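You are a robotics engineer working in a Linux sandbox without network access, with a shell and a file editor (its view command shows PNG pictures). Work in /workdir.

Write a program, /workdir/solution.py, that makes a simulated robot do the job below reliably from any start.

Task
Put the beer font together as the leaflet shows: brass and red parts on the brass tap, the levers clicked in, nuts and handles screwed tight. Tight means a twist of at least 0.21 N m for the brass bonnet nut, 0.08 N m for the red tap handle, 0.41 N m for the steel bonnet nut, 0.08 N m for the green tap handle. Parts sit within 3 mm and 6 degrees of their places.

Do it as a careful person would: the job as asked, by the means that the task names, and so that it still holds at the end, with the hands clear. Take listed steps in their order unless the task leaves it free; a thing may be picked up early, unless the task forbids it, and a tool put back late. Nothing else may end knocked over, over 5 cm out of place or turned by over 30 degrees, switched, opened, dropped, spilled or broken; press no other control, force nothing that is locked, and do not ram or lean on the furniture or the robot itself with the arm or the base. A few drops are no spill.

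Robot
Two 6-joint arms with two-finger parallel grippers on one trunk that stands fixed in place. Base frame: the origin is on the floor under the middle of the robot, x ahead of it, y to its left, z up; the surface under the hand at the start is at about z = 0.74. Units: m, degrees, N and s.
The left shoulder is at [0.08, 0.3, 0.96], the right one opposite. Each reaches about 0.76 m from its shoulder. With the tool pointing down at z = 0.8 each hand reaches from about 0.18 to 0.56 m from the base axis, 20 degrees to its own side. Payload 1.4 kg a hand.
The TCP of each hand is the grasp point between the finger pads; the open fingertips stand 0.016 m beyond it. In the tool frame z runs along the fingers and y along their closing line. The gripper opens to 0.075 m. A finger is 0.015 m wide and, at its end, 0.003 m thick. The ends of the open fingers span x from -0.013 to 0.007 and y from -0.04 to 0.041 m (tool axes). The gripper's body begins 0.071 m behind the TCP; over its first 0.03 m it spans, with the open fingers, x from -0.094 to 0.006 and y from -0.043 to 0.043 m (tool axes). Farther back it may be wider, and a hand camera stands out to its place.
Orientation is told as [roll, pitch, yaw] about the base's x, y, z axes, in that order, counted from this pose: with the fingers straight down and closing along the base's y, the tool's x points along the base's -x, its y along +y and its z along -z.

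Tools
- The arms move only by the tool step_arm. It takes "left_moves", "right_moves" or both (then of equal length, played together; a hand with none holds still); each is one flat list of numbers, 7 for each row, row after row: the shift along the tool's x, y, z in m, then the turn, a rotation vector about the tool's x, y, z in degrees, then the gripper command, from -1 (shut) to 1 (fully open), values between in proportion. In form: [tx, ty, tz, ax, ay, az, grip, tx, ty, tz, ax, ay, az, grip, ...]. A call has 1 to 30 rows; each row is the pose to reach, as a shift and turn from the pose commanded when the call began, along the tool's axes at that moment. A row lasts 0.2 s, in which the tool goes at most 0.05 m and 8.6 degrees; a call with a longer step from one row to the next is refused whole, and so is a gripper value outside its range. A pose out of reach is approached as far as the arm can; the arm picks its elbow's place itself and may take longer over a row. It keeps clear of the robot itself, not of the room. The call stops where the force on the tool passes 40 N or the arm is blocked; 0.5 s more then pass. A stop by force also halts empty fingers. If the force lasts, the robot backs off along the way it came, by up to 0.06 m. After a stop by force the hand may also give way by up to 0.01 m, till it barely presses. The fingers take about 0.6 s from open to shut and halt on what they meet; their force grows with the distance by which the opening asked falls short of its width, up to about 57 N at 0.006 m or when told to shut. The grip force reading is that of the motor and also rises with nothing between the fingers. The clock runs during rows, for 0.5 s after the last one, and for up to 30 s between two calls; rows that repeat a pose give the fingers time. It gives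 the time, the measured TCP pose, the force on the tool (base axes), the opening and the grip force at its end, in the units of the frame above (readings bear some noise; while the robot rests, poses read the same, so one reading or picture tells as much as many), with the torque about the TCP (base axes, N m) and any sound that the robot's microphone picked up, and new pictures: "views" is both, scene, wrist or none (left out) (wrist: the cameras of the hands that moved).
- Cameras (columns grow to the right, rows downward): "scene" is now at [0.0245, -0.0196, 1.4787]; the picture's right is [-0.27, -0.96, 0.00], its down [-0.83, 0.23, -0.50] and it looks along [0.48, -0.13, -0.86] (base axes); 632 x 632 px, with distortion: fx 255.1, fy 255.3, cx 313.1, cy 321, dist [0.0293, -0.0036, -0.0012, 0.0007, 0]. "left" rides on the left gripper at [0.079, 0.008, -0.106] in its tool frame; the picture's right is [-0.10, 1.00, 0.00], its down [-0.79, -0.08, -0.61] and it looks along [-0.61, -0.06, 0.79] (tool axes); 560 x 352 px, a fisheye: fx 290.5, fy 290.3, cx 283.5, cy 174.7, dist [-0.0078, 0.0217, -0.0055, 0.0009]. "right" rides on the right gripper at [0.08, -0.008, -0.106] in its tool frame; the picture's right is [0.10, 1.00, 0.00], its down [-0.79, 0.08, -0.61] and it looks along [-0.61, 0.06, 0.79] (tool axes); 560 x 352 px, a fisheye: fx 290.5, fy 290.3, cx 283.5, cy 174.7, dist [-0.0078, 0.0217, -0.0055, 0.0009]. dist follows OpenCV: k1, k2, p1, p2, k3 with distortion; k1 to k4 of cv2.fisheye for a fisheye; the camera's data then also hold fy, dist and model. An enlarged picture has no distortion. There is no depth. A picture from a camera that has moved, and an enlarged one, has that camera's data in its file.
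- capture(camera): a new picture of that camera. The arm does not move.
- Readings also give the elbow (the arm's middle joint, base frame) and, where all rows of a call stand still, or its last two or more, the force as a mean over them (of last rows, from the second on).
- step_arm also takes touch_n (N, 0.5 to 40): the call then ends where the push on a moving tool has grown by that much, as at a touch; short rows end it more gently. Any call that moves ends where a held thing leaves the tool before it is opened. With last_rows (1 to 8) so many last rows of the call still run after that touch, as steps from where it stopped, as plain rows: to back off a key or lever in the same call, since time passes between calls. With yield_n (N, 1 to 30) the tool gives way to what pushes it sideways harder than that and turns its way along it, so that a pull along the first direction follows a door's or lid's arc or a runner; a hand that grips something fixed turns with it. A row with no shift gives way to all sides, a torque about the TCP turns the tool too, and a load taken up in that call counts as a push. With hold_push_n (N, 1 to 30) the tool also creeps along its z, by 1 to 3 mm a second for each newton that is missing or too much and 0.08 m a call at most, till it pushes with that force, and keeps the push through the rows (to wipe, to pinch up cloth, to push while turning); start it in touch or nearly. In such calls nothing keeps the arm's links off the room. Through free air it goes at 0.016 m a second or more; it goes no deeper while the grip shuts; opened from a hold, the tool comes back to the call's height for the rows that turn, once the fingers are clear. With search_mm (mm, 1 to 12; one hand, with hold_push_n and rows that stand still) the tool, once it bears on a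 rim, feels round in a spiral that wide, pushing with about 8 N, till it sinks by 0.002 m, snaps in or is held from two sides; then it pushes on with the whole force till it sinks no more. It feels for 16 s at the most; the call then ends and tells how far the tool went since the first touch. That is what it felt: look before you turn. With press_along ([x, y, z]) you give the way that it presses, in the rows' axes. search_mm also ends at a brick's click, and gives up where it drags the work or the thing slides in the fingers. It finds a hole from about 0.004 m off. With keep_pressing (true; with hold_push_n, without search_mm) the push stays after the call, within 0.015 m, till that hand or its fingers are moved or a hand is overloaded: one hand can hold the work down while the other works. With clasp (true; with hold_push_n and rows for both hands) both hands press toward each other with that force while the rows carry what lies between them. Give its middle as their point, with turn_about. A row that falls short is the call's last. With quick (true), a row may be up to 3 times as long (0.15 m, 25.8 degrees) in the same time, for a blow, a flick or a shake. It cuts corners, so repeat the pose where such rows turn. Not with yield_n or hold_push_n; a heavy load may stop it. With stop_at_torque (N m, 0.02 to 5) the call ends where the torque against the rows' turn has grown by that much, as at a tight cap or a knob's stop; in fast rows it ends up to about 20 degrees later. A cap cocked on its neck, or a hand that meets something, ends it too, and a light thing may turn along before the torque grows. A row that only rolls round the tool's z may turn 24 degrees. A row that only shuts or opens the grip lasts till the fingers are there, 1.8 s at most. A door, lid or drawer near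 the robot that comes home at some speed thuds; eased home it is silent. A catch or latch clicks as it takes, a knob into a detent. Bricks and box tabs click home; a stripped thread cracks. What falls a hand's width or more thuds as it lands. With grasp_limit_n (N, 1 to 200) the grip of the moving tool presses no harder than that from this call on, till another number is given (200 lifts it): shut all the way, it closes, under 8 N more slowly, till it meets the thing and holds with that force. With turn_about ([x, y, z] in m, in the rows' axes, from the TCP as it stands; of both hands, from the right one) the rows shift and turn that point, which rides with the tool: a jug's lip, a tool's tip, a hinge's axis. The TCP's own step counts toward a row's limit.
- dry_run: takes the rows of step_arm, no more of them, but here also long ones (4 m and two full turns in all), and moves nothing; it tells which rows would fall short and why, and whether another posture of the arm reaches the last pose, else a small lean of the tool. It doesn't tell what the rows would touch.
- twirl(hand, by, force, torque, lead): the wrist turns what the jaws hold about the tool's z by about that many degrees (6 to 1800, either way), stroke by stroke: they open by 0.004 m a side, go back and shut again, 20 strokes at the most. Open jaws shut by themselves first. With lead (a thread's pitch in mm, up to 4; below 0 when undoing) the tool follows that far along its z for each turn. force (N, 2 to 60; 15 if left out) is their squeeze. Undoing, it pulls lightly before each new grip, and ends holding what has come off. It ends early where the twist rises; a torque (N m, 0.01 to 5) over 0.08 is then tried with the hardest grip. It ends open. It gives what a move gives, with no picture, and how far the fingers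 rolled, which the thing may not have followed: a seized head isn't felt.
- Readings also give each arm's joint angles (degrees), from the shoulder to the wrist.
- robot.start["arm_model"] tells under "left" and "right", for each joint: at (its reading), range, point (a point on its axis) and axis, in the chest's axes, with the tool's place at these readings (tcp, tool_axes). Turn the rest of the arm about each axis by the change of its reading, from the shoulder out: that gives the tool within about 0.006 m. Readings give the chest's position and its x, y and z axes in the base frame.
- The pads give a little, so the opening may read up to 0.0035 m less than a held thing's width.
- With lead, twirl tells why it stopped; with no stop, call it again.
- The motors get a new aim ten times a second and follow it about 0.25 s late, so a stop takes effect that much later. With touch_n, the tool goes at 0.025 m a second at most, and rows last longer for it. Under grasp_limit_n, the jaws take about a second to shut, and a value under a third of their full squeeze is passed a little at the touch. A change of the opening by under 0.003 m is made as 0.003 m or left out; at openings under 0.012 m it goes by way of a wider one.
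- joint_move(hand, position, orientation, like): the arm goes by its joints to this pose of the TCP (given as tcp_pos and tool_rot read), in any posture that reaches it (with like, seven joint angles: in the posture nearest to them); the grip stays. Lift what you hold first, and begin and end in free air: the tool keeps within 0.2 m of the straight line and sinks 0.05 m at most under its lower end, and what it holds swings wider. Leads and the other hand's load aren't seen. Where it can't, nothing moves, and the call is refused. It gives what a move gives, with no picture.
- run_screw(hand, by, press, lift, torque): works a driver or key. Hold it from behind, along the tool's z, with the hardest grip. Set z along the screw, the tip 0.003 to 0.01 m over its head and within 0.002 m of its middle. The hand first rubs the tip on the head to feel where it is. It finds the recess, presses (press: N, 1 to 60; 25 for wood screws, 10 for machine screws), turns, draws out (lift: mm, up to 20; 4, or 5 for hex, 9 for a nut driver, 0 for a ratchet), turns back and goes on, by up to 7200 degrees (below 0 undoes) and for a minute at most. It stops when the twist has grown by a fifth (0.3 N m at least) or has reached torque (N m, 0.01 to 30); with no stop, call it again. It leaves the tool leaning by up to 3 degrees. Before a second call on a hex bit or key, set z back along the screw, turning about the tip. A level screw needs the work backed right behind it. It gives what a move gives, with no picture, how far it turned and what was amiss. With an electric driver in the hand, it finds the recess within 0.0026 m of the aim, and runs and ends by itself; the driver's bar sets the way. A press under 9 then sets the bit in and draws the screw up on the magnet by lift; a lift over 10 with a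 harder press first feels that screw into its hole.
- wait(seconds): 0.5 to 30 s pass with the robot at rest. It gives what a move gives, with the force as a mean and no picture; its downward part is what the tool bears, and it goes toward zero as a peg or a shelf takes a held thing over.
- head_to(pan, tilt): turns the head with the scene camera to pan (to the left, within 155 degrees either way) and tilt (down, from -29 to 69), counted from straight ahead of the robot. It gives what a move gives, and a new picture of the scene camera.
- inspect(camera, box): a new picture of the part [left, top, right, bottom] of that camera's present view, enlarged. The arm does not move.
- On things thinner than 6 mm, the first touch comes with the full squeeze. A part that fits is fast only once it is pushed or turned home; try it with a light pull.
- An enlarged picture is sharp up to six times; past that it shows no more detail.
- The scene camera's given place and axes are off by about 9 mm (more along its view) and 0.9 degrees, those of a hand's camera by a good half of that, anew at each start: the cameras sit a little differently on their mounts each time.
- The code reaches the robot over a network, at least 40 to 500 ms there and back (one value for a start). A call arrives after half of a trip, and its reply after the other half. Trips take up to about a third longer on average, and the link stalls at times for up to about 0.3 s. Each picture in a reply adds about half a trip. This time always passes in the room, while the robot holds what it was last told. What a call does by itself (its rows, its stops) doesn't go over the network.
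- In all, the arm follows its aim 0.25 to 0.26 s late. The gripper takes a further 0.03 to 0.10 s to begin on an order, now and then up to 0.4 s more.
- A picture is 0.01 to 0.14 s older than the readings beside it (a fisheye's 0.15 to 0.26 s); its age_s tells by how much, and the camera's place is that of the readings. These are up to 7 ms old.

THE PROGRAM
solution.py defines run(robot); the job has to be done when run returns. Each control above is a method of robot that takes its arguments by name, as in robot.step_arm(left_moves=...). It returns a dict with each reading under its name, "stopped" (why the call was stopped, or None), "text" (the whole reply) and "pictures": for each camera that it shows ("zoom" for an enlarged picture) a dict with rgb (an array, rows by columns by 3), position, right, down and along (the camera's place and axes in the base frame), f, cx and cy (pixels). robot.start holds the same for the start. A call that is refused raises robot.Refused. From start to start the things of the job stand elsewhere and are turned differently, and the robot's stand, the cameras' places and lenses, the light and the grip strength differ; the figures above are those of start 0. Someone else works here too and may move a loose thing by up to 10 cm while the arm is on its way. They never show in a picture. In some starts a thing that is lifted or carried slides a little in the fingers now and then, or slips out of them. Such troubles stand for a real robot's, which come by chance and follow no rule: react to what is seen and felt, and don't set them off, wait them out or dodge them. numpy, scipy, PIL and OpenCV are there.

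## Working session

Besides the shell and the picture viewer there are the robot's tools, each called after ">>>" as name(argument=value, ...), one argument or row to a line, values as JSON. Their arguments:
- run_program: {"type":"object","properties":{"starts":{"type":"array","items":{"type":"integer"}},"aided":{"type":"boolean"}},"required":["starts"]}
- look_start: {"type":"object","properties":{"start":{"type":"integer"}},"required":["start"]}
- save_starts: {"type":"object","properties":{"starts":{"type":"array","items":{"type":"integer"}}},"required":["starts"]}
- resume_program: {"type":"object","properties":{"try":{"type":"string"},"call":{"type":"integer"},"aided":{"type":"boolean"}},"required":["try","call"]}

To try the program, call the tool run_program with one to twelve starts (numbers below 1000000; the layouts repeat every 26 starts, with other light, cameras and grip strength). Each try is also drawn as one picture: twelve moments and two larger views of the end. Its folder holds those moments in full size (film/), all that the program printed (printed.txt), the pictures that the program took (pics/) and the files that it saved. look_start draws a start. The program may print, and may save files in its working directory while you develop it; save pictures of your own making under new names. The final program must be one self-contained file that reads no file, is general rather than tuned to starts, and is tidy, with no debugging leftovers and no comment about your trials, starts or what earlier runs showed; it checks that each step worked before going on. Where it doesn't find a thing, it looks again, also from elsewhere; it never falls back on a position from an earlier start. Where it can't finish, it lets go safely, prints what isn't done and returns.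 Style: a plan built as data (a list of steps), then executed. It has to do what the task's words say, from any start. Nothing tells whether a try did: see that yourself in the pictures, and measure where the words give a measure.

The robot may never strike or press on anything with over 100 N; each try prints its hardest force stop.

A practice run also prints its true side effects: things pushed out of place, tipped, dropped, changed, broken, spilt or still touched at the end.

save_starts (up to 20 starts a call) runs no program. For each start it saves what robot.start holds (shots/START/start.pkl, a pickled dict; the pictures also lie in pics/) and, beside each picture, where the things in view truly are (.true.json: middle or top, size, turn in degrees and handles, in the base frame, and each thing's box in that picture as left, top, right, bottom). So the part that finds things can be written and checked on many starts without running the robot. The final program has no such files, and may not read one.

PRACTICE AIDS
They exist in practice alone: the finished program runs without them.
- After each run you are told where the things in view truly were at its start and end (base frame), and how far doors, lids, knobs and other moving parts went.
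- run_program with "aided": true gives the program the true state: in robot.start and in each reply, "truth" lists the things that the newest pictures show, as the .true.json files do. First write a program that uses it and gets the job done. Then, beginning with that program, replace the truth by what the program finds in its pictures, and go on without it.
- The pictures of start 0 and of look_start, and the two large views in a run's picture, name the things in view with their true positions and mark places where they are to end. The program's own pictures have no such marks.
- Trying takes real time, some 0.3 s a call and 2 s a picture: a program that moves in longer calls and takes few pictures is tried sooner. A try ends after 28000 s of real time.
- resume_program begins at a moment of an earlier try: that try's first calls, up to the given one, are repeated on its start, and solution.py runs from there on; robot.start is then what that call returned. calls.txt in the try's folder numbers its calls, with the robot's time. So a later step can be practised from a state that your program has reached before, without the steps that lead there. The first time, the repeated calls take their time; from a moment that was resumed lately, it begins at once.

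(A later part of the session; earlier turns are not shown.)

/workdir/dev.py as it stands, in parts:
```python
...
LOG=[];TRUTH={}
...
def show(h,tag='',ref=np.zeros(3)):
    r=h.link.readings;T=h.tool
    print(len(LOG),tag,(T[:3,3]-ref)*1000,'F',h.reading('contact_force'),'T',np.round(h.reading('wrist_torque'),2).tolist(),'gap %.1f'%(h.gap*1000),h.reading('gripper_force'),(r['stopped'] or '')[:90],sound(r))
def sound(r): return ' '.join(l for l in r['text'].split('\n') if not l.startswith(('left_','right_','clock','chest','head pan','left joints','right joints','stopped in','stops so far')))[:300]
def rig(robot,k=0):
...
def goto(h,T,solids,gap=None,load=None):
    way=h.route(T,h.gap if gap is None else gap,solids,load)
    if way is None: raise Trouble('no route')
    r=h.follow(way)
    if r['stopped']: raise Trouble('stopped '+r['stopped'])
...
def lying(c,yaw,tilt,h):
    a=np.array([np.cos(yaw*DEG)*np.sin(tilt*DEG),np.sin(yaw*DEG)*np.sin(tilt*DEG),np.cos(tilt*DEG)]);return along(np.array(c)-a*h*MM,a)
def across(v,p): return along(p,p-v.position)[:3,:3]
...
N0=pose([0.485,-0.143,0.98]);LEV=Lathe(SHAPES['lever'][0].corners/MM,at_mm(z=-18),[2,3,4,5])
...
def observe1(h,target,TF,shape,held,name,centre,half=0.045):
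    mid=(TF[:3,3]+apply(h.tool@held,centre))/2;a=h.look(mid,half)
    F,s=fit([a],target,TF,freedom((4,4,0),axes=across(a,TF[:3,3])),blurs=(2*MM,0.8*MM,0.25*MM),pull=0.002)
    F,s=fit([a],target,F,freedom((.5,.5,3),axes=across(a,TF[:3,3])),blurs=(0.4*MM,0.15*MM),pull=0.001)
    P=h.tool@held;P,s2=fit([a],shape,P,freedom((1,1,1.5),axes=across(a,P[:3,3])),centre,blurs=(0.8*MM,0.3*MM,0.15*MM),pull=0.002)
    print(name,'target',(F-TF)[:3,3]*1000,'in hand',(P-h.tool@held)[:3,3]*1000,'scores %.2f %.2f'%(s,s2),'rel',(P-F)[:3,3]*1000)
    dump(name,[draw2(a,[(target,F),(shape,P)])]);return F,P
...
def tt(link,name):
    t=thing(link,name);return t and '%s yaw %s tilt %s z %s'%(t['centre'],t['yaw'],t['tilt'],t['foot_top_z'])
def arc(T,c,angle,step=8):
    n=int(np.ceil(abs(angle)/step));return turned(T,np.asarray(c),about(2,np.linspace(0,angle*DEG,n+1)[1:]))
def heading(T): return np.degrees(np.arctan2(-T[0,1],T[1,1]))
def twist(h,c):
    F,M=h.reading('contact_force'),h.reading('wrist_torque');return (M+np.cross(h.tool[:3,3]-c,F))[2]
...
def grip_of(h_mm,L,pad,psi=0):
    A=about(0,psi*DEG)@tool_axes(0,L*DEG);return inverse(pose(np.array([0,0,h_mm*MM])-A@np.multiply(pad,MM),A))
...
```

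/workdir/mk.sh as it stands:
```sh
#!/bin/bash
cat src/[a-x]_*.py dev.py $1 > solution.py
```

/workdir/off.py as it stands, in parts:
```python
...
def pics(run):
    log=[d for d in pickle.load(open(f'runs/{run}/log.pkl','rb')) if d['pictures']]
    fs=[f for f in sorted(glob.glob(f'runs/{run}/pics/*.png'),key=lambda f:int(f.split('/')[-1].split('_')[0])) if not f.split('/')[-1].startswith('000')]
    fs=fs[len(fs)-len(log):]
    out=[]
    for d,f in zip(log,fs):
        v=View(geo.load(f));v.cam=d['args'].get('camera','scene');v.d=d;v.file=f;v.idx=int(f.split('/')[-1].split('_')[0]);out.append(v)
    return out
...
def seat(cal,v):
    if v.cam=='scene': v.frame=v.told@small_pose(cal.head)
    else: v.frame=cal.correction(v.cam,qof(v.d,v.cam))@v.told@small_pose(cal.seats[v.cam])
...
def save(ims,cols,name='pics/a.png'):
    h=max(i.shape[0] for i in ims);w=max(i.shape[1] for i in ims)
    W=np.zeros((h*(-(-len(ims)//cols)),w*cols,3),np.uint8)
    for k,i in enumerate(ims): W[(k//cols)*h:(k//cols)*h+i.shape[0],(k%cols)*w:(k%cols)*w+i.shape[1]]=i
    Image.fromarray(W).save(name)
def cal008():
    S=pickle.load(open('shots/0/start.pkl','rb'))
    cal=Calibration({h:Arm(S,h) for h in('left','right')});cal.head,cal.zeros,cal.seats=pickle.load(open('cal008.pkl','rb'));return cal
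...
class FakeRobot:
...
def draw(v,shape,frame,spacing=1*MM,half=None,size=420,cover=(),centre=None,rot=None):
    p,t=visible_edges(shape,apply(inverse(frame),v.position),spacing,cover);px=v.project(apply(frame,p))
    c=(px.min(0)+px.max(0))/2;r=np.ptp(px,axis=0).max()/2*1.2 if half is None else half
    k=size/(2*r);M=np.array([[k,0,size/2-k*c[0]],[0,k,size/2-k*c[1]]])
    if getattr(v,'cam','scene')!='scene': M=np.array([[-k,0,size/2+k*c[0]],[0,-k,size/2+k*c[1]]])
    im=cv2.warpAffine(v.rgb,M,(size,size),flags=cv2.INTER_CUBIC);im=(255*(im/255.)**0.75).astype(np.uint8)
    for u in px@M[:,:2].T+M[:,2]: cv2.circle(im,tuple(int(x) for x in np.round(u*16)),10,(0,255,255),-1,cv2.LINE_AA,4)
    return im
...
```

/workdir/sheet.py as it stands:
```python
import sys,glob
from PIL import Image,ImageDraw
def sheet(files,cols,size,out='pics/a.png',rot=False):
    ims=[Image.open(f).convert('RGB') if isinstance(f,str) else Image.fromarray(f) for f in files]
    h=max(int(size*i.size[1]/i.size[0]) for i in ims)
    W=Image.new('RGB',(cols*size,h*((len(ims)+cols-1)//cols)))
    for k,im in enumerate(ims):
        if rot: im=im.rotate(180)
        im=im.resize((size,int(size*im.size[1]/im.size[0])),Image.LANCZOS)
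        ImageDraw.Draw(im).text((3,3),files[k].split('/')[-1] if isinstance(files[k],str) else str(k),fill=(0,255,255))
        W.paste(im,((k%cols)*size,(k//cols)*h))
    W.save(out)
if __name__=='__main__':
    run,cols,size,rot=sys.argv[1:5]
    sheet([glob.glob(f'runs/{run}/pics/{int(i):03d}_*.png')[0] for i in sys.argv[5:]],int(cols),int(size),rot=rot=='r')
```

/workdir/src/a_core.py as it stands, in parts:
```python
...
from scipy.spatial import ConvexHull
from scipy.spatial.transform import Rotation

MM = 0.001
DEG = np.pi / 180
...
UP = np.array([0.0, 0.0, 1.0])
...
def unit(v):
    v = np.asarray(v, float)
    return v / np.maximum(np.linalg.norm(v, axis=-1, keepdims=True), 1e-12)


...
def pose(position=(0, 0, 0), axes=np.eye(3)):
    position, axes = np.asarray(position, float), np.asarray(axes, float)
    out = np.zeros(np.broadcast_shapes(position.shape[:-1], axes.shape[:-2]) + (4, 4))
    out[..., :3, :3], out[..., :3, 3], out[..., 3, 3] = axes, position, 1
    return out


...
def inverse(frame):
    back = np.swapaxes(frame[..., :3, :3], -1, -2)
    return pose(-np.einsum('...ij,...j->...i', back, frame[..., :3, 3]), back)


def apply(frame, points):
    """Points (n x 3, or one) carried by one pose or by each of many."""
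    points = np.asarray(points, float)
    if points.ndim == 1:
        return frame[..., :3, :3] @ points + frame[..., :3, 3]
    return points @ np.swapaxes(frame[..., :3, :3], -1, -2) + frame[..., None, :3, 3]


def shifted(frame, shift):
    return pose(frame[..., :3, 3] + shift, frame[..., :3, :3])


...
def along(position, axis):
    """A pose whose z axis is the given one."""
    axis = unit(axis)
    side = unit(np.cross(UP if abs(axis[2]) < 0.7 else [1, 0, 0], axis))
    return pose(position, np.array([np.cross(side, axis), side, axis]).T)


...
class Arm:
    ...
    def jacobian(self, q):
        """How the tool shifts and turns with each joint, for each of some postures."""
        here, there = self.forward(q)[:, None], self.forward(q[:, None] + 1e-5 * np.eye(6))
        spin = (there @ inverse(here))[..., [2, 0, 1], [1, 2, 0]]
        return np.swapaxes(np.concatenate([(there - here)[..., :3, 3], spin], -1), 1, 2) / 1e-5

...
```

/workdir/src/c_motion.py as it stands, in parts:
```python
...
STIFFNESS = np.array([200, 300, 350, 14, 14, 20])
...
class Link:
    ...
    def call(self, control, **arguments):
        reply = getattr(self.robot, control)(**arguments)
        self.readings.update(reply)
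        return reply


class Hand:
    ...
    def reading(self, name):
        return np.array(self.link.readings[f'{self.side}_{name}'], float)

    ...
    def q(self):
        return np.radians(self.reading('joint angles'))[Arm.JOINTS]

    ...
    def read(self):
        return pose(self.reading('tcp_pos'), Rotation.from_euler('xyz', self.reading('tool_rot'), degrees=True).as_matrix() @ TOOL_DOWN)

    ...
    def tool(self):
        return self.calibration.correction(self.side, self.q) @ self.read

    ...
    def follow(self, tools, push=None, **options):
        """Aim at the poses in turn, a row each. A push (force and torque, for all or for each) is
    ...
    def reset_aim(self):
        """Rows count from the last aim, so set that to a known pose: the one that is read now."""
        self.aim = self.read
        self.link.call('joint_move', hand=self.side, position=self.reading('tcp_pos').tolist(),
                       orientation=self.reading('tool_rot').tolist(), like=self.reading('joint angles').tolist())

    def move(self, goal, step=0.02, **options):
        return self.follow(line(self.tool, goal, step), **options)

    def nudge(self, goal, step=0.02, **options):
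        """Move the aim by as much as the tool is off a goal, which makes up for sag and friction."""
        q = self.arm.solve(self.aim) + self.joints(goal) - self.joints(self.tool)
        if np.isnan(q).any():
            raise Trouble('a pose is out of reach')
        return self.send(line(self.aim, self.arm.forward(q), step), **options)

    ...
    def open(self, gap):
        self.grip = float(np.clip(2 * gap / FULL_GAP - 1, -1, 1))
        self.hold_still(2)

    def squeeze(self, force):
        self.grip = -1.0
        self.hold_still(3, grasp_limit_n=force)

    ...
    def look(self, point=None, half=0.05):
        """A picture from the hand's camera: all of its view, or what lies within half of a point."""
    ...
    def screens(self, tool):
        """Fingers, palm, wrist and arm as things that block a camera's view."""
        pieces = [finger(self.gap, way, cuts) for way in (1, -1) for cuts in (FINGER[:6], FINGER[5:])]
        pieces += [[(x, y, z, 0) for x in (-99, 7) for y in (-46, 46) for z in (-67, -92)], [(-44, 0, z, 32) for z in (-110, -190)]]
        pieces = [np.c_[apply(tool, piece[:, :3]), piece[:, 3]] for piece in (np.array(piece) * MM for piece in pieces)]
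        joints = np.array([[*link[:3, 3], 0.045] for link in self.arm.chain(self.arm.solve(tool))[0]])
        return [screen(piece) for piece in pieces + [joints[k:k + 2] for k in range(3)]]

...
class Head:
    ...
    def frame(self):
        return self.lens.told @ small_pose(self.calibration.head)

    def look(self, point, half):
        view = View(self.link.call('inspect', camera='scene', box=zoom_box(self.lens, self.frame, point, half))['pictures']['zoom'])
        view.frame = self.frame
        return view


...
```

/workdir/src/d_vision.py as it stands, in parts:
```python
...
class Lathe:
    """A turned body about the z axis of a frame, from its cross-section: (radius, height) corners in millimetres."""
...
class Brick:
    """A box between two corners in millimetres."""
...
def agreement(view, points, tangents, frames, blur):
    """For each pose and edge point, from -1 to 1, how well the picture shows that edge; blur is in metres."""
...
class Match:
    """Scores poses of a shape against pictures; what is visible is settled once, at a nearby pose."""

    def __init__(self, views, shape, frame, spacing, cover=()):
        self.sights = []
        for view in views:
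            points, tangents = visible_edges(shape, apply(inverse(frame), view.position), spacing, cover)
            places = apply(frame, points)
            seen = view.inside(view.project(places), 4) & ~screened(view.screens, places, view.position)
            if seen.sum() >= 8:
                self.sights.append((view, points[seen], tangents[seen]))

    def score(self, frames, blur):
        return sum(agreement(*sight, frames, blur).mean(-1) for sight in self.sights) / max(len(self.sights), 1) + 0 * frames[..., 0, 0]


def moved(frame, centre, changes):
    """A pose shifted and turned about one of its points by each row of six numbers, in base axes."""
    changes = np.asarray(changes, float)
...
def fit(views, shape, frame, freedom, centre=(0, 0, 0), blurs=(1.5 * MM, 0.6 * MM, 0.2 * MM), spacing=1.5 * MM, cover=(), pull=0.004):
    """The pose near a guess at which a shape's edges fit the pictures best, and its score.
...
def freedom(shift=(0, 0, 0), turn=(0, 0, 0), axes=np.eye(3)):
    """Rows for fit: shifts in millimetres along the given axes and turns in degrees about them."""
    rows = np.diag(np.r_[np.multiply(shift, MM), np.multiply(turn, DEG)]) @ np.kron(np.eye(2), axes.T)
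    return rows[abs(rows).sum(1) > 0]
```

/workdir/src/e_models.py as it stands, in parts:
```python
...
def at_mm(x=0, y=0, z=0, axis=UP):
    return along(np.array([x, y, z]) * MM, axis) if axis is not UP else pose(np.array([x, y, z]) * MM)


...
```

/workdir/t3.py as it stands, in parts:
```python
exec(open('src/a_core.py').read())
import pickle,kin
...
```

View /workdir/pics/a.png

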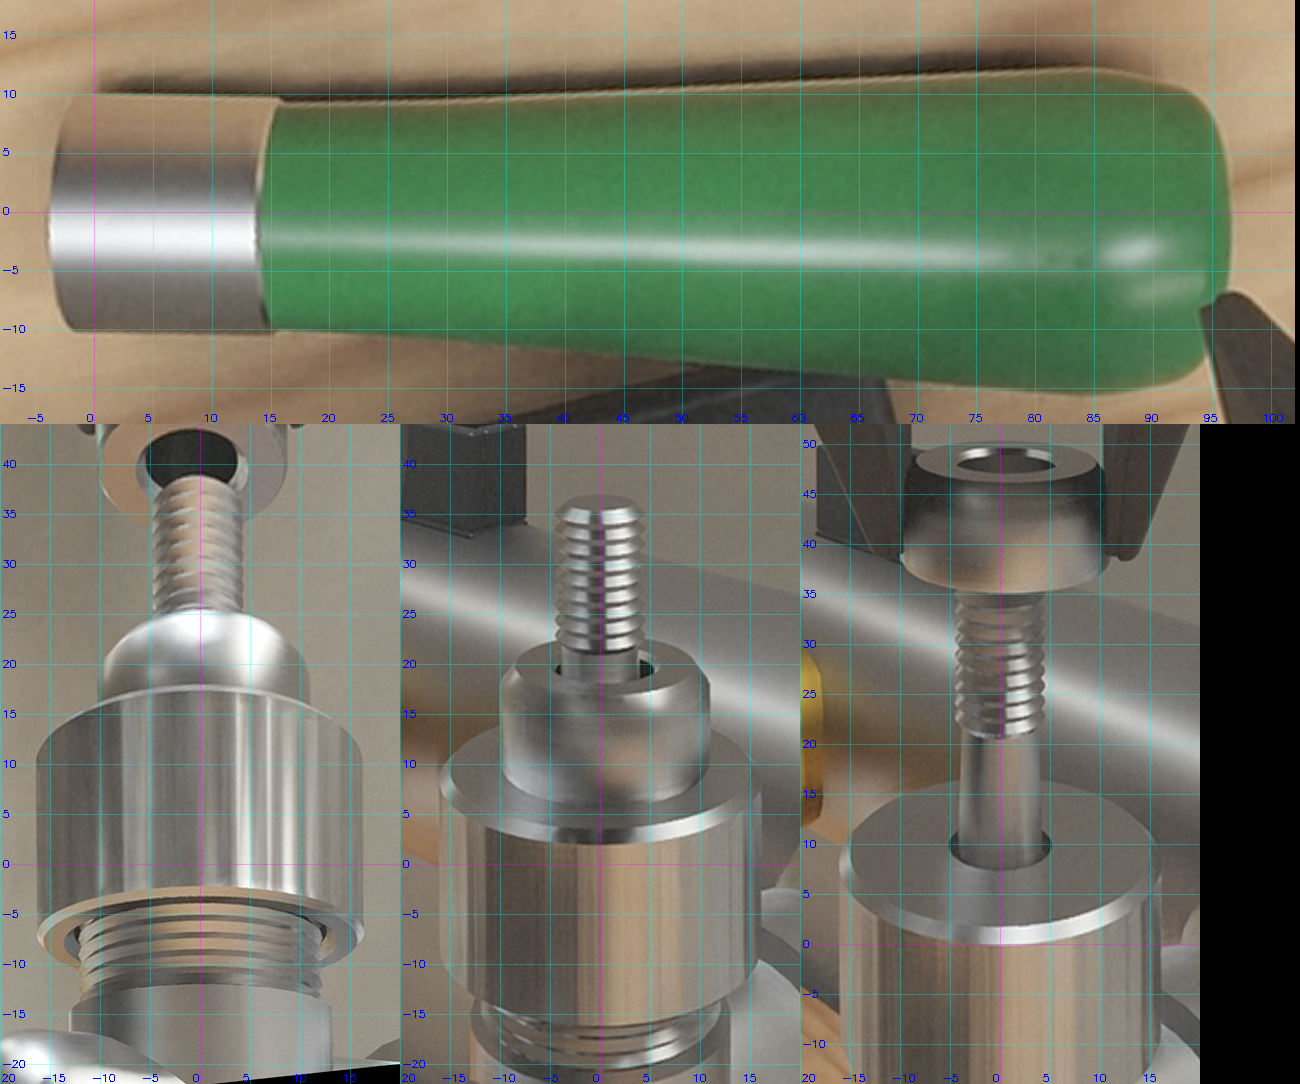

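```bash
cd /workdir; cat > tune.py <<'E'
from off import *
import sys
cal=cal008();link,L,R=rig(FakeRobot())
def load(run):
    V=pics(run)
    for v in V:
        seat(cal,v)
        if v.cam!='scene':
            link.readings.update(v.d);h={'left':L,'right':R}[v.cam];v.tool=h.tool;v.screens=h.screens(h.tool)[:5]
    return V
def tune(make,x,data,free,cover=lambda x:()):
    x=dict(x);sc=lambda x:np.mean([Match([v],make(x),P,0.7*MM,cv).score(P,0.13*MM) for v,P,cv in data])
    for it in range(3):
        for k,(v,P,cv) in enumerate(data):
            P,s=fit([v],make(x),P,np.r_[freedom((1.5,1.5,2),axes=across(v,P[:3,3])),freedom(turn=(1,1,0),axes=P[:3,:3])]*(1 if it==0 else 0.4),(0,0,0.008),blurs=(1.2*MM,0.5*MM,0.2*MM,0.13*MM)[2*(it>0):],spacing=1*MM,pull=0.001,cover=cv);data[k]=(v,P,cv)
        for k in free:
            c=[x[k]+d for d in((-.6,-.4,-.2,0,.2,.4,.6) if it==0 else (-.2,-.1,-.05,0,.05,.1,.2))];x[k]=round(c[int(np.argmax([sc({**x,k:u}) for u in c]))],2)
    print({k:x[k] for k in free},np.array([Match([v],make(x),P,0.7*MM,cv).score(P,0.13*MM) for v,P,cv in data]));return x
def sheet2(make,x,data,n=4): return [draw(v,make(x),P,size=330,cover=cv) for v,P,cv in data[:n]]
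def start(v,sh,P,fr=(3,3,0)): return fit([v],sh,P,freedom(fr,axes=across(v,P[:3,3])),blurs=(2*MM,0.8*MM,0.3*MM))[0]
if __name__=='__main__':
  ims=[]
  mk=lambda x:[Lathe([(x['c'],0),(x['f']-0.3,0),(x['f'],0.3),(x['f'],x['fl']),(x['r1'],x['fl']+0.1),(x['r2'],84),(x['r3'],90),(x['r4'],93.5),(7,95),(0,95),(0,14),(x['b'],14),(x['b'],x['cz'])],smooth=[1,4,5,6,7,8,11])]
  x=dict(c=5.6,f=10,fl=16,r1=9.7,r2=13.9,r3=13,r4=11,b=4.6,cz=1)
  A=load('021_start0');B=load('023_start0');P=lying([0.365,-0.197,0.752],-73.7,87,47.5);held=grip_of(11,95,(0,0,11))
  data=[(v,fit([v],mk(x),P,freedom((3,3,0),(0,0,3)),(0,0,.04))[0],()) for v in(A[2],A[3],B[1])]+[(v,start(v,mk(x),v.tool@held),()) for v in B[2:]]
  x=tune(mk,x,data,['c','fl','r1','r2','r3','r4','b','cz']);ims+=sheet2(mk,x,data[1:])
  print([(inverse(v.tool)@P)[:3,3]*1000 for v,P,_ in data[3:]])
  mk=lambda x:[Lathe([(x['b'],0),(10.5-x['e'],0),(10.5,x['e']),(10.5,x['z1']),(x['rm'],9),(x['t'],10),(x['c'],10),(x['b'],10-x['cz'])],smooth=[1,3,4])]
  x=dict(b=5.1,e=0.3,z1=6.5,rm=9.8,t=8.7,c=5.3,cz=0.5)
  A=load('020_start0');held=grip_of(0.5,42,(6,0,16))
  data=[(v,start(v,mk(x),pose([0.286,-0.469,0.74])),()) for v in A[1:3]]+[(v,start(v,mk(x),v.tool@held),()) for v in A[3:7]]
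  x=tune(mk,x,data,['b','e','z1','rm','t','c','cz']);ims+=sheet2(mk,x,data)
  print([(inverse(v.tool)@P)[:3,3]*1000 for v,P,_ in data[2:]])
  mk=lambda x:[Lathe([(x['i'],0),(16-x['e'],0),(16,x['e']),(16,18-x['g']),(16-x['g'],18),(x['b'],18),(x['b'],15),(12,15),(12,1)],smooth=[7,8])]
  x=dict(i=13,e=0.8,g=0.9,b=5.2)
  A=load('017_start0');held=grip_of(3,42,(6,0,16))
  data=[(v,start(v,mk(x),pose([0.333,-0.074,0.74]),(6,6,0)),()) for v in A[1:3]]+[(v,start(v,mk(x),v.tool@held),()) for v in A[3:6]]
  x=tune(mk,x,data,['e','g','b']);ims+=sheet2(mk,x,data)
  print([(inverse(v.tool)@P)[:3,3]*1000 for v,P,_ in data[2:]])
  mk=lambda x:[Lathe([(x['b'],0),(11-x['e'],0),(11,x['e']),(11,5-x['e']),(11-x['e'],5),(x['c'],5),(x['b'],5-x['cz'])],smooth=[1,3])]
  x=dict(b=5.1,e=0.3,c=5.8,cz=0.7)
  A=load('015_start0');A=[v for v in A if v.cam!='scene'];held=grip_of(-3,40,(6,0,16))
  data=[(v,start(v,mk(x),pose([0.433,-0.364,0.765])),()) for v in A[0:2]]+[(v,start(v,mk(x),v.tool@held,(2,2,0)),()) for v in A[2:5]]
  x=tune(mk,x,data,['b','e','c','cz']);ims+=sheet2(mk,x,data)
  print([(inverse(v.tool)@P)[:3,3]*1000 for v,P,_ in data[2:]])
  save(ims,4)
E
time python3 tune.py
```

```text
{'c': 5.8, 'fl': 16.4, 'r1': 9.15, 'r2': 13.9, 'r3': 13.15, 'r4': 10.7, 'b': 4.75, 'cz': 0.9} [0.59 0.5  0.61 0.58 0.49 0.41 0.42]
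[array([12.95,  0.  ,  5.73]), array([12.93,  0.01,  5.22]), array([13.  ,  0.05,  5.91]), array([13.02,  0.37,  5.6 ])]
{'b': 4.85, 'e': 0.3, 'z1': 7.3, 'rm': 10.2, 't': 8.75, 'c': 5.4, 'cz': 0.6} [0.58 0.55 0.69 0.36 0.38 0.37]
[array([ 3.89,  0.21, 14.32]), array([ 5.64,  0.33, 15.4 ]), array([ 5.2 ,  0.77, 15.77]), array([ 6.11,  0.29, 15.08])]
{'e': 0.5, 'g': 1.0, 'b': 5.1} [0.65 0.62 0.75 0.63 0.63]
[array([10.2 ,  0.14, 16.47]), array([10.49,  0.28, 16.54]), array([10.45, -0.2 , 16.41])]
{'b': 4.45, 'e': 0.25, 'c': 5.75, 'cz': 0.5} [0.56 0.57 0.62 0.53 0.49]
[array([ 6.77, -0.16, 12.46]), array([ 7.65,  0.19, 11.41]), array([ 7.9 ,  0.01, 10.91])]
real	0m19.794s
user	0m19.179s
sys	0m0.688s
```

View /workdir/pics/a.png

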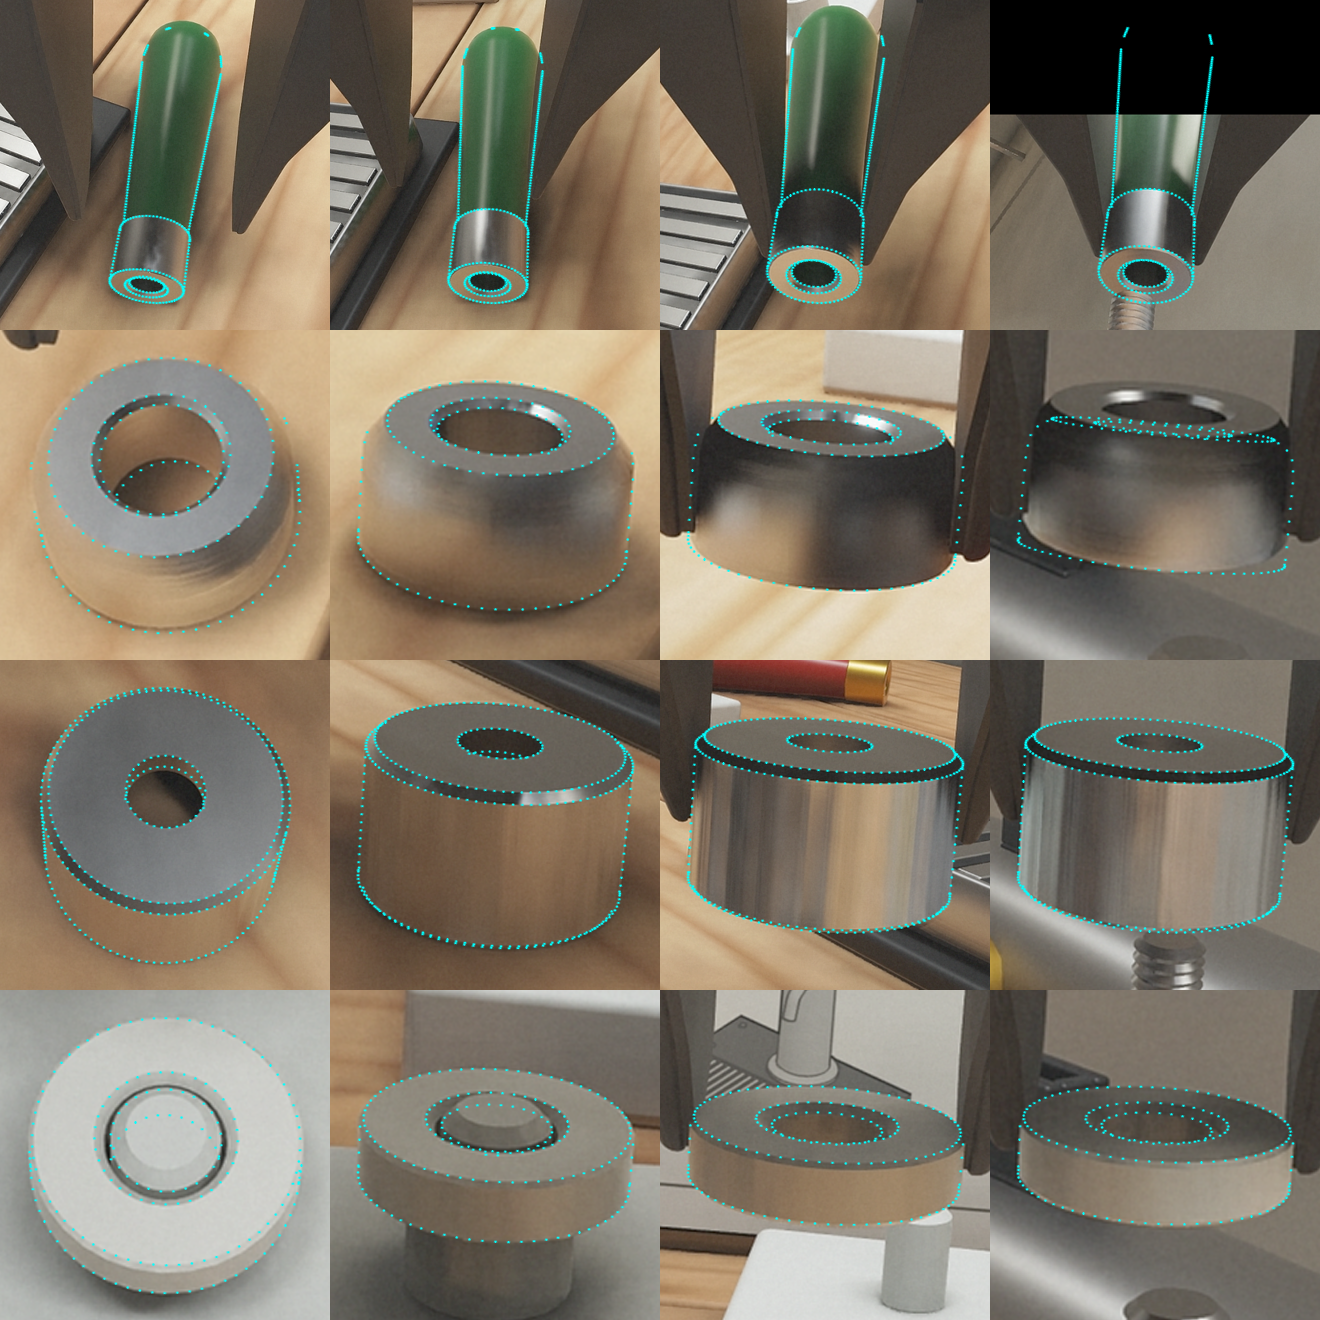

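```bash
cd /workdir; python3 - <<'E'
s=open('src/d_vision.py').read()
s=s.replace('''            if seen.sum() >= 8:
                self.sights.append((view, points[seen], tangents[seen]))

    def score(self, frames, blur):
        return sum(agreement(*sight, frames, blur).mean(-1) for sight in self.sights) / max(len(self.sights), 1) + 0 * frames[..., 0, 0]
''','''            if seen.sum() >= 8:
                rays = unit(places[seen] - view.position) * np.linalg.norm(frame[:3, 3] - view.position)
                weights = 1 / np.exp(-(cdist(rays, rays) / spacing) ** 2).sum(1)
                self.sights.append((view, points[seen], tangents[seen], weights / weights.sum()))

    def score(self, frames, blur):
        scores = [agreement(view, points, tangents, frames, blur) @ weights for view, points, tangents, weights in self.sights]
        return np.mean(scores, 0) if scores else 0 * frames[..., 0, 0]
''').replace('''"""Scores poses of a shape against pictures; what is visible is settled once, at a nearby pose."""''','''"""Scores poses of a shape against pictures. What is visible is settled once, at a nearby pose, and edges
    that crowd together there share their weight."""''')
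open('src/d_vision.py','w').write(s)
s=open('src/a_core.py').read()
s=s.replace("from scipy.spatial.transform","from scipy.spatial.distance import cdist\nfrom scipy.spatial.transform")
open('src/a_core.py','w').write(s)
E
cat > t10.py <<'E'
from tune import *
ims=[]
mk=lambda x:[Lathe([(x['b'],0),(10.5,0),(x['r1'],x['z1']),(x['rm'],8.8),(x['t'],10),(x['c'],10),(x['b'],10-x['cz'])],smooth=[2,3])]
x=dict(b=4.85,z1=7,r1=10,rm=9.5,t=8.6,c=5.4,cz=0.6)
A=load('020_start0');held=grip_of(0.5,42,(5,0,15))
data=[(v,start(v,mk(x),pose([0.286,-0.469,0.74])),()) for v in A[1:3]]+[(v,start(v,mk(x),v.tool@held,(1,1,0)),()) for v in A[3:7]]
x=tune(mk,x,data,['b','r1','rm','t','c','cz']);ims+=sheet2(mk,x,data)
print([(inverse(v.tool)@P)[:3,3]*1000 for v,P,_ in data[2:]])
lev=lambda x,z=0:Lathe([(0,0),(x['tip'],0),(7.5,x['h0']),(7.5,x['h1']),(x['s'],x['h2']),(x['s'],x['t0']),(x['t'],x['t0']+0.5),(x['t'],53),(x['tc'],54),(0,54)],at_mm(z=z),smooth=[2,3,4,5,6,7])
x=dict(tip=4.8,h0=3.5,h1=13.5,h2=16,s=3.9,t0=39.5,t=4.4,tc=3.5,z=-18,r=11.7,rt=10.8,ri=9,rb=7.8,cz=1,tl=15,body=12.8)
A=load('012_start0');A=[v for v in A if v.cam!='scene'];print([v.idx for v in A])
P=lying([0.3386,-0.4735,0.746],-37,94,27);mk=lambda x:[lev(x)]
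data=[(v,fit([v],mk(x),P,freedom((3,3,0),(0,0,3)),(0,0,.027))[0],()) for v in A[:2]];held=inverse(A[1].tool)@data[1][1]
data+=[(v,fit([v],mk(x),v.tool@held,freedom((1,1,1),(3,3,0)),(0,0,.038))[0],()) for v in A[2:4]]
x=tune(mk,x,data,['tip','h0','h1','h2','s','t']);ims+=sheet2(mk,x,data)
neck=lambda x:Lathe([(x['rb'],-31),(x['body'],-31),(x['body'],-x['tl']),(x['r'],-x['tl']),(x['r'],-x['cz']),(x['rt'],0),(x['ri'],0),(x['rb'],-1)],smooth=[0,1,3,4])
mk=lambda x:[neck(x)]
V=[v for v in load('008_start0') if v.cam=='right' and v.idx>130 and v.focal[0]>400]
data=[(v,start(v,mk(x),N0,(4,4,0)),()) for v in A[2:3]]
mk=lambda x:[neck(x),lev(x,x['z'])]
B=[v for v in load('015_start0') if v.cam!='scene']
data=[(v,start(v,mk(x),N0,(4,4,0)),()) for v in B[3:6]]
x=tune(mk,x,data,['z','r','rt','ri','rb','tl','body','t','tc','s']);ims+=sheet2(mk,x,data,2);print([(P-N0)[:3,3]*1000 for v,P,_ in data])
mk=lambda x:[Lathe([(13,0),(15.5,0),(16,0.5),(16,17),(15,18),(5.1,18),(5.1,15),(12,15),(12,1)],at_mm(z=x['nz']),smooth=[1,7,8]),lev(x,x['z']),neck(x)]
x['nz']=-8;A=load('020_start0')
data=[(v,start(v,mk(x),N0,(4,4,0)),()) for v in A[4:7]]
x=tune(mk,x,data,['nz']);ims+=sheet2(mk,x,data,2);print([(P-N0)[:3,3]*1000 for v,P,_ in data])
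save(ims,4)
E
time python3 t10.py
```

```text
{'b': 4.9, 'r1': 10.3, 'rm': 10.05, 't': 8.8, 'c': 5.4, 'cz': 0.7} [0.62 0.61 0.73 0.64 0.62 0.62]
[array([ 1.71,  0.32, 17.32]), array([ 2.29,  0.32, 16.62]), array([ 2.36,  0.12, 16.29]), array([ 2.41, -0.2 , 16.83])]
[5, 14, 22, 26, 29]
{'tip': 4.9, 'h0': 3.0, 'h1': 14.15, 'h2': 16.65, 's': 3.95, 't': 4.3} [0.46 0.44 0.57 0.45]
{'z': -18.05, 'r': 11.95, 'rt': 10.95, 'ri': 8.9, 'rb': 7.85, 'tl': 14.8, 'body': 12.9, 't': 4.15, 'tc': 3.0, 's': 3.5} [0.37 0.36 0.34]
[array([ 6.71,  0.48, -4.89]), array([ 6.44,  0.4 , -5.04]), array([ 2.08, -3.54, -1.4 ])]
{'nz': -8} [0.45 0.46 0.47]
[array([ 2.62, -3.07, -1.47]), array([ 2.91, -5.18, -1.73]), array([ 3.23, -5.01, -1.77])]
real	0m19.396s
user	0m18.712s
sys	0m0.551s
```

View /workdir/pics/a.png

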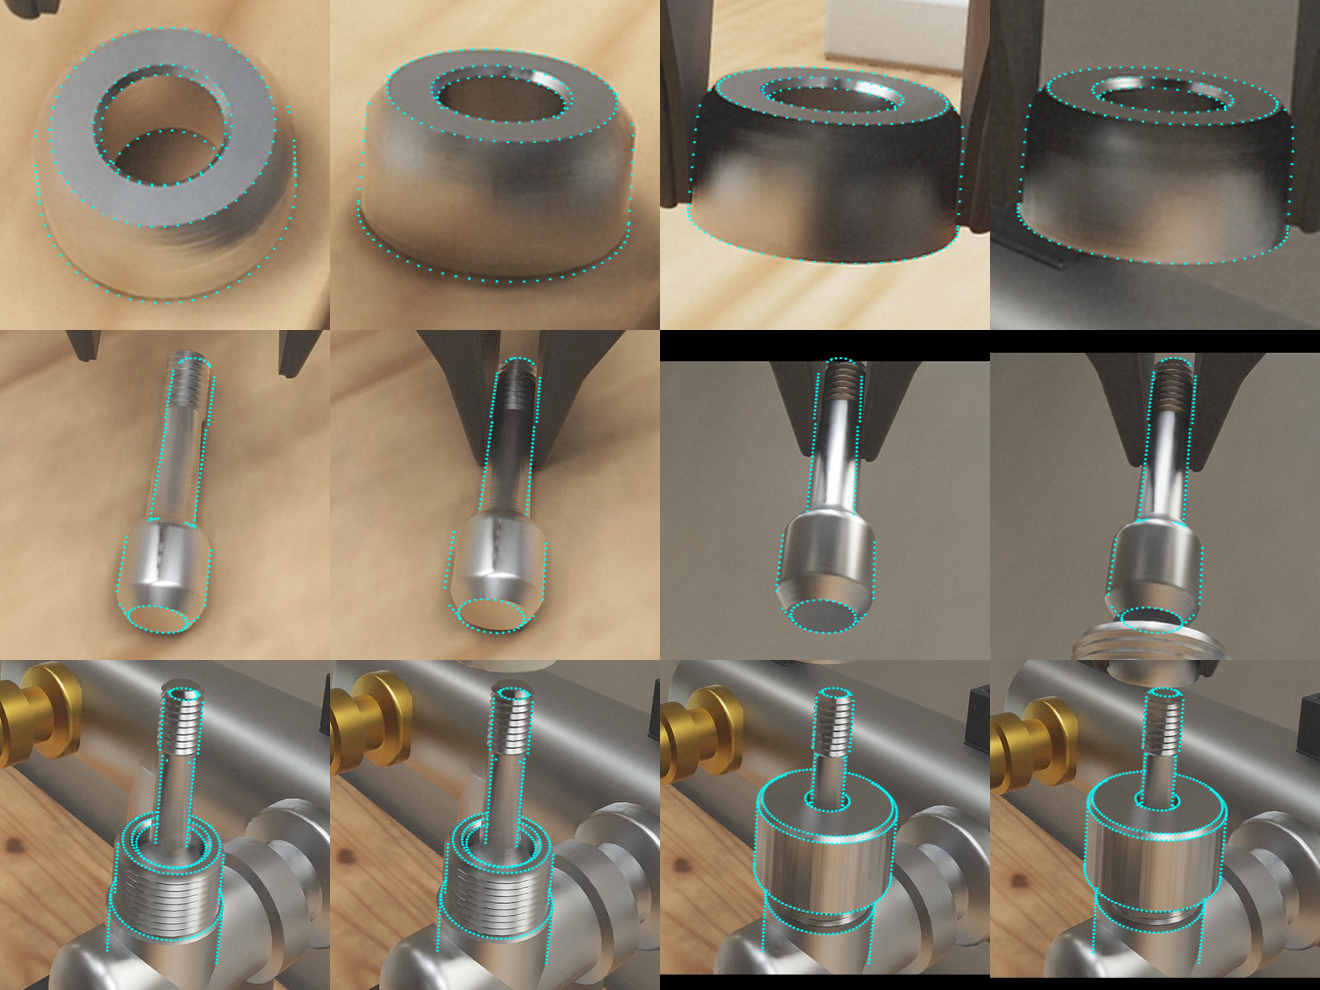

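```bash
cd /workdir; cat > src/e_models.py <<'E'


# ---------------------------------------------------------------------------------------------- the parts

def at_mm(x=0, y=0, z=0, axis=UP):
    return along(np.array([x, y, z]) * MM, axis) if axis is not UP else pose(np.array([x, y, z]) * MM)


FORWARD, LEFT = np.eye(3)[:2]
SHAPES = {
    'nut': [Lathe([(13, 0), (15.5, 0), (16, 0.5), (16, 17), (15, 18), (5.1, 18), (5.1, 15), (12, 15), (12, 1)], smooth=[1, 7, 8])],
    'collar': [Lathe([(4.9, 0), (10.5, 0), (10.3, 7), (9.9, 8.8), (8.8, 10), (5.4, 10), (4.9, 9.3)], smooth=[2, 3])],
    'ring': [Lathe([(4.8, 0), (11, 0.2), (11, 4.8), (5.75, 5), (4.8, 4.3)])],
    'lever': [Lathe([(0, 0), (4.9, 0), (7.5, 3), (7.5, 14), (3.95, 16.6), (3.95, 39.5), (4.4, 40), (4.4, 53), (3.4, 54), (0, 54)], smooth=[3, 4, 5, 6, 7])],
    'handle': [Lathe([(5.8, 0), (10, 0.1), (10, 16.3), (9.3, 16.4), (13.9, 84), (13.1, 90), (10.7, 93.5), (7, 95), (0, 95), (0, 14), (4.75, 14), (4.75, 0.9)],
                     smooth=[3, 4, 5, 6, 7, 10])],
    'badge': [Lathe([(0, -3), (26.5, -3), (31, -3), (31, 3), (0, 3)], at_mm(z=52, axis=FORWARD)), Brick((-2, -12, 0), (2, 12, 24))],
}
NECK = Lathe([(7.85, -22), (12.8, -22), (12.8, -14.8), (11.8, -14.8), (11.8, -1), (10.85, 0), (8.9, 0), (7.85, -1)], smooth=[0, 1, 3, 4])
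SOCKET = Brick((-6, -15.5, -17), (6, 15.5, 0))
E
python3 - <<'E'
s=open('dev.py').read()
s+='''
def put(kind,z): l=SHAPES[kind][0];return Lathe(l.corners/MM,at_mm(z=z),l.smooth)
LEV,RING,NUT,COL=put('lever',-18),put('ring',0),put('nut',-8),put('collar',10)
'''
open('dev.py','w').write(s)
E
cat > e8.py <<'E'
def main(robot):
    link,L,R=rig(robot);h=R;sh=SHAPES['handle'];h.reset_aim()
    held=grip_of(13,95,(0,0,7));v=h.look(h.tool[:3,3],0.045)
    P,s=fit([v],sh,h.tool@held,freedom((2,0.5,2),(0,2,0),axes=h.tool[:3,:3]),(0,0,0.012));held=inverse(h.tool)@P;print(s,held[:3,3]*1000,P[:3,2]/DEG)
    for k in range(3):
        F,P=observe1(h,[NECK,NUT,LEV,COL],N0,sh,held,f'obs{k}',(0,0,0.005));print(tt(link,'green tap handle'))
        h.nudge(shifted(h.tool,F[:3,3]+[0,0,0.039]-P[:3,3]));link.call('wait',seconds=0.5)
    T=h.tool
    for dz in(4,8,12,16,20,24):
        h.move(shifted(T,-UP*dz*MM),0.003);show(h,'down %d'%dz,T[:3,3]);print(tt(link,'green tap handle'))
        if h.reading('contact_force')[2]>3: break
    T=shifted(h.tool,UP*0.002);c=apply(T@held,[0,0,0]);print(c*1000,heading(T))
    for k in range(3):
        way=arc(T,c,-40-heading(T),6);r=h.follow(way,push=[0,0,-3,0,0,0],stop_at_torque=0.15);show(h,'turned %.0f tw %.2f'%(heading(h.tool),twist(h,c)),way[-1][:3,3]);print('   ',tt(link,'green tap handle'))
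        if r['stopped']: break
        h.follow(way[-1:]);h.open(0.032);way=arc(way[-1],c,100);h.follow(way);T=way[-1];h.look();print('   ',tt(link,'green tap handle'));h.squeeze(25)
E
./mk.sh e8.py
```

```text
(no output)
```

>>> resume_program(
  try="023_start0",
  call=256,
  aided=true,
)

```text
start 0: the program ran to its end; ended at 408 s after 35 calls; force stops 0; side effects: bf steel handle is still touched; picture: runs/024_start0/film.png
truly, at the start (base frame, m): white bearing ring middle [0.328, 0.184, 0.767], turned 79.0 degrees; brass collar middle [0.313, 0.025, 0.745], turned 40.0 degrees; red beer badge middle [0.432, 0.171, 0.797], turned -86.0 degrees; white bearing ring middle [0.42, -0.368, 0.767], turned 93.0 degrees; steel collar middle [0.272, -0.469, 0.745], turned -36.0 degrees; green beer badge middle [0.509, -0.449, 0.797], turned -93.0 degrees; brass tap lever middle [0.538, 0.062, 0.746], turned 10.0 degrees; brass bonnet nut middle [0.346, 0.3, 0.749], turned -43.0 degrees; red tap handle middle [0.535, 0.22, 0.752], turned 13.0 degrees; steel tap lever middle [0.326, -0.475, 0.746], turned -112.0 degrees; steel bonnet nut middle [0.305, -0.027, 0.749], turned -13.0 degrees; green tap handle middle [0.355, -0.199, 0.752], turned -176.0 degrees; steel parts holder middle [0.42, -0.373, 0.757], turned -87.0 degrees; red badge holder middle [0.43, 0.2, 0.755], turned -86.0 degrees; brass parts holder middle [0.327, 0.179, 0.757], turned -101.0 degrees; green badge holder middle [0.511, -0.419, 0.755], turned -93.0 degrees
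truly, at the end (base frame, m): white bearing ring middle [0.328, 0.184, 0.767], turned 79.0 degrees; brass collar middle [0.313, 0.025, 0.745], turned 40.0 degrees; red beer badge middle [0.432, 0.171, 0.797], turned -86.0 degrees; steel collar middle [0.478, -0.152, 0.991], turned 78.0 degrees; brass tap lever middle [0.538, 0.062, 0.746], turned 10.0 degrees; brass bonnet nut middle [0.346, 0.3, 0.749], turned -43.0 degrees; red tap handle middle [0.535, 0.22, 0.752], turned 13.0 degrees; steel tap lever middle [0.478, -0.152, 0.985], turned -125.0 degrees; steel bonnet nut middle [0.478, -0.152, 0.977], turned -25.0 degrees; green tap handle middle [0.478, -0.152, 1.049], turned -58.0 degrees; folded teal t-shirt middle [0.207, 0.601, 0.79], turned -90.0 degrees; folded teal t-shirt middle [0.206, 0.596, 0.77], turned -89.0 degrees; folded teal t-shirt middle [0.211, 0.602, 0.75], turned -91.0 degrees; steel parts holder middle [0.42, -0.373, 0.757], turned -87.0 degrees; leaflet middle [0.624, -0.435, 0.888], turned -90.0 degrees; green badge holder middle [0.511, -0.419, 0.755], turned -93.0 degrees
0.49789547571888854 [13.1 -0.1  6.8] [-0.5 -1.  57.3]
obs0 target [ 1.1 -6.3 -4.6] in hand [-0.2 -0.4 -0.3] scores 0.47 0.48 rel [ 2.   0.9 42.6]
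[0.481, -0.151, 1.066] yaw -129.0 tilt 1 z [1.018, 1.114]
obs1 target [ 1.3 -7.2 -4.7] in hand [-0.  -0.2 -0. ] scores 0.49 0.42 rel [-0.4  1.1 39.2]
[0.478, -0.151, 1.062] yaw -129.0 tilt 1 z [1.015, 1.11]
obs2 target [ 1.4 -7.1 -4.6] in hand [-0.1 -0.2 -0.1] scores 0.51 0.42 rel [-0.5  0.9 38.9]
[0.478, -0.151, 1.062] yaw -129.0 tilt 1 z [1.015, 1.11]
13 down 4 [-0.9  1.2 -5.2] F [-0.1  0.1 -0.1] T [0.0, -0.01, 0.0] gap 19.0 34.1  
[0.479, -0.152, 1.057] yaw -129.0 tilt 1 z [1.009, 1.105]
14 down 8 [-0.9  0.7 -9.6] F [0.  0.3 0. ] T [0.02, 0.03, 0.02] gap 19.0 34.1  
[0.479, -0.152, 1.053] yaw -129.0 tilt 1 z [1.005, 1.101]
15 down 12 [ -0.9  -0.  -12.1] F [-1.5 -0.3  1.6] T [-0.06, 0.16, 0.03] gap 19.0 34.2  
[0.478, -0.152, 1.05] yaw -129.0 tilt 0 z [1.003, 1.098]
16 down 16 [ -0.8   0.2 -12.4] F [-2.  -1.2  2.3] T [-0.07, 0.2, -0.03] gap 18.7 34.1  
[0.478, -0.152, 1.05] yaw -129.0 tilt 0 z [1.003, 1.098]
17 down 20 [ -1.    1.3 -13. ] F [-0.4 -0.2  4.5] T [0.03, 0.28, 0.06] gap 18.7 34.1  
[0.478, -0.152, 1.05] yaw -129.0 tilt 0 z [1.003, 1.098]
[ 486.1 -148.9 1003.4] 60.64802111371439
18 turned -40 tw 0.08 [-0.3  1.6 -5.5] F [-11.7  -2.6  22. ] T [-0.06, -0.28, -0.02] gap 20.2 36.0  
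    [0.478, -0.152, 1.05] yaw 132.0 tilt 0 z [1.002, 1.098]
    [0.478, -0.152, 1.05] yaw 132.0 tilt 0 z [1.002, 1.097]
24 turned -40 tw 0.03 [ 0.5  1.  -4.3] F [-9.1 -1.1 18.6] T [-0.21, -0.09, -0.03] gap 20.6 22.1  
    [0.478, -0.152, 1.05] yaw 36.0 tilt 0 z [1.002, 1.097]
    [0.478, -0.152, 1.05] yaw 36.0 tilt 0 z [1.002, 1.097]
30 turned -40 tw 0.02 [ 0.   1.  -5.4] F [-10.7  -2.2  21.1] T [-0.19, -0.05, -0.06] gap 21.1 25.6  
    [0.478, -0.152, 1.049] yaw -58.0 tilt 0 z [1.002, 1.097]
    [0.478, -0.152, 1.049] yaw -58.0 tilt 0 z [1.002, 1.097]
```

```bash
cd /workdir; cat > e8.py <<'E'
def main(robot):
    link,L,R=rig(robot);h=R;held=grip_of(13,95,(0,0,7));h.open(0.032);h.reset_aim()
    T=shifted(h.tool,UP*0.003);c=apply(T@held,[0,0,0]);print(c*1000,heading(T));h.follow([T]);h.squeeze(25);drift=np.zeros(3)
    for k in range(30):
        way=arc(T,c,-80,6);way=shifted(way,np.linspace(0,1,len(way)+1)[1:,None]*drift);r=h.follow(way,stop_at_torque=0.12);F=h.reading('contact_force')
        print(len(LOG),'%.0f tw %.2f'%(heading(h.tool),twist(h,c)),F,drift*1000,tt(link,'green tap handle')[15:],(r['stopped'] or '')[:60],sound(r))
        if r['stopped']: break
        J=h.arm.jacobian(h.q[None])[0];drift+=0.8*(J@(J.T@np.r_[F,0,0,0]/STIFFNESS))[:3]*(np.linalg.norm(F)>3)
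        h.open(0.032);T=shifted(T,-UP*0.0003);h.follow(np.r_[way[-2::-1],[T]]);h.squeeze(25)
    h.open(0.032);h.reset_aim();goto(h,arc(T,c,-15)[-1],[]);T=arc(T,c,-15)[-1];h.squeeze(60);print(len(LOG),'regrip',h.reading('gripper_force'))
    for k in range(1,20):
        g=shifted(arc(T,c,-3*k)[-1],drift*k*3/80);r=h.follow([g]*3);print(len(LOG),'cmd %d hand %.1f tw %.2f'%(-3*k,heading(h.tool)-heading(T),twist(h,c)),h.reading('contact_force'),tt(link,'green tap handle')[23:33],r['stopped'] or '',sound(r))
        if r['stopped']: break
E
./mk.sh e8.py; tail -1 runs/024_start0/calls.txt
```

```text
291 407.7 s step_arm
```

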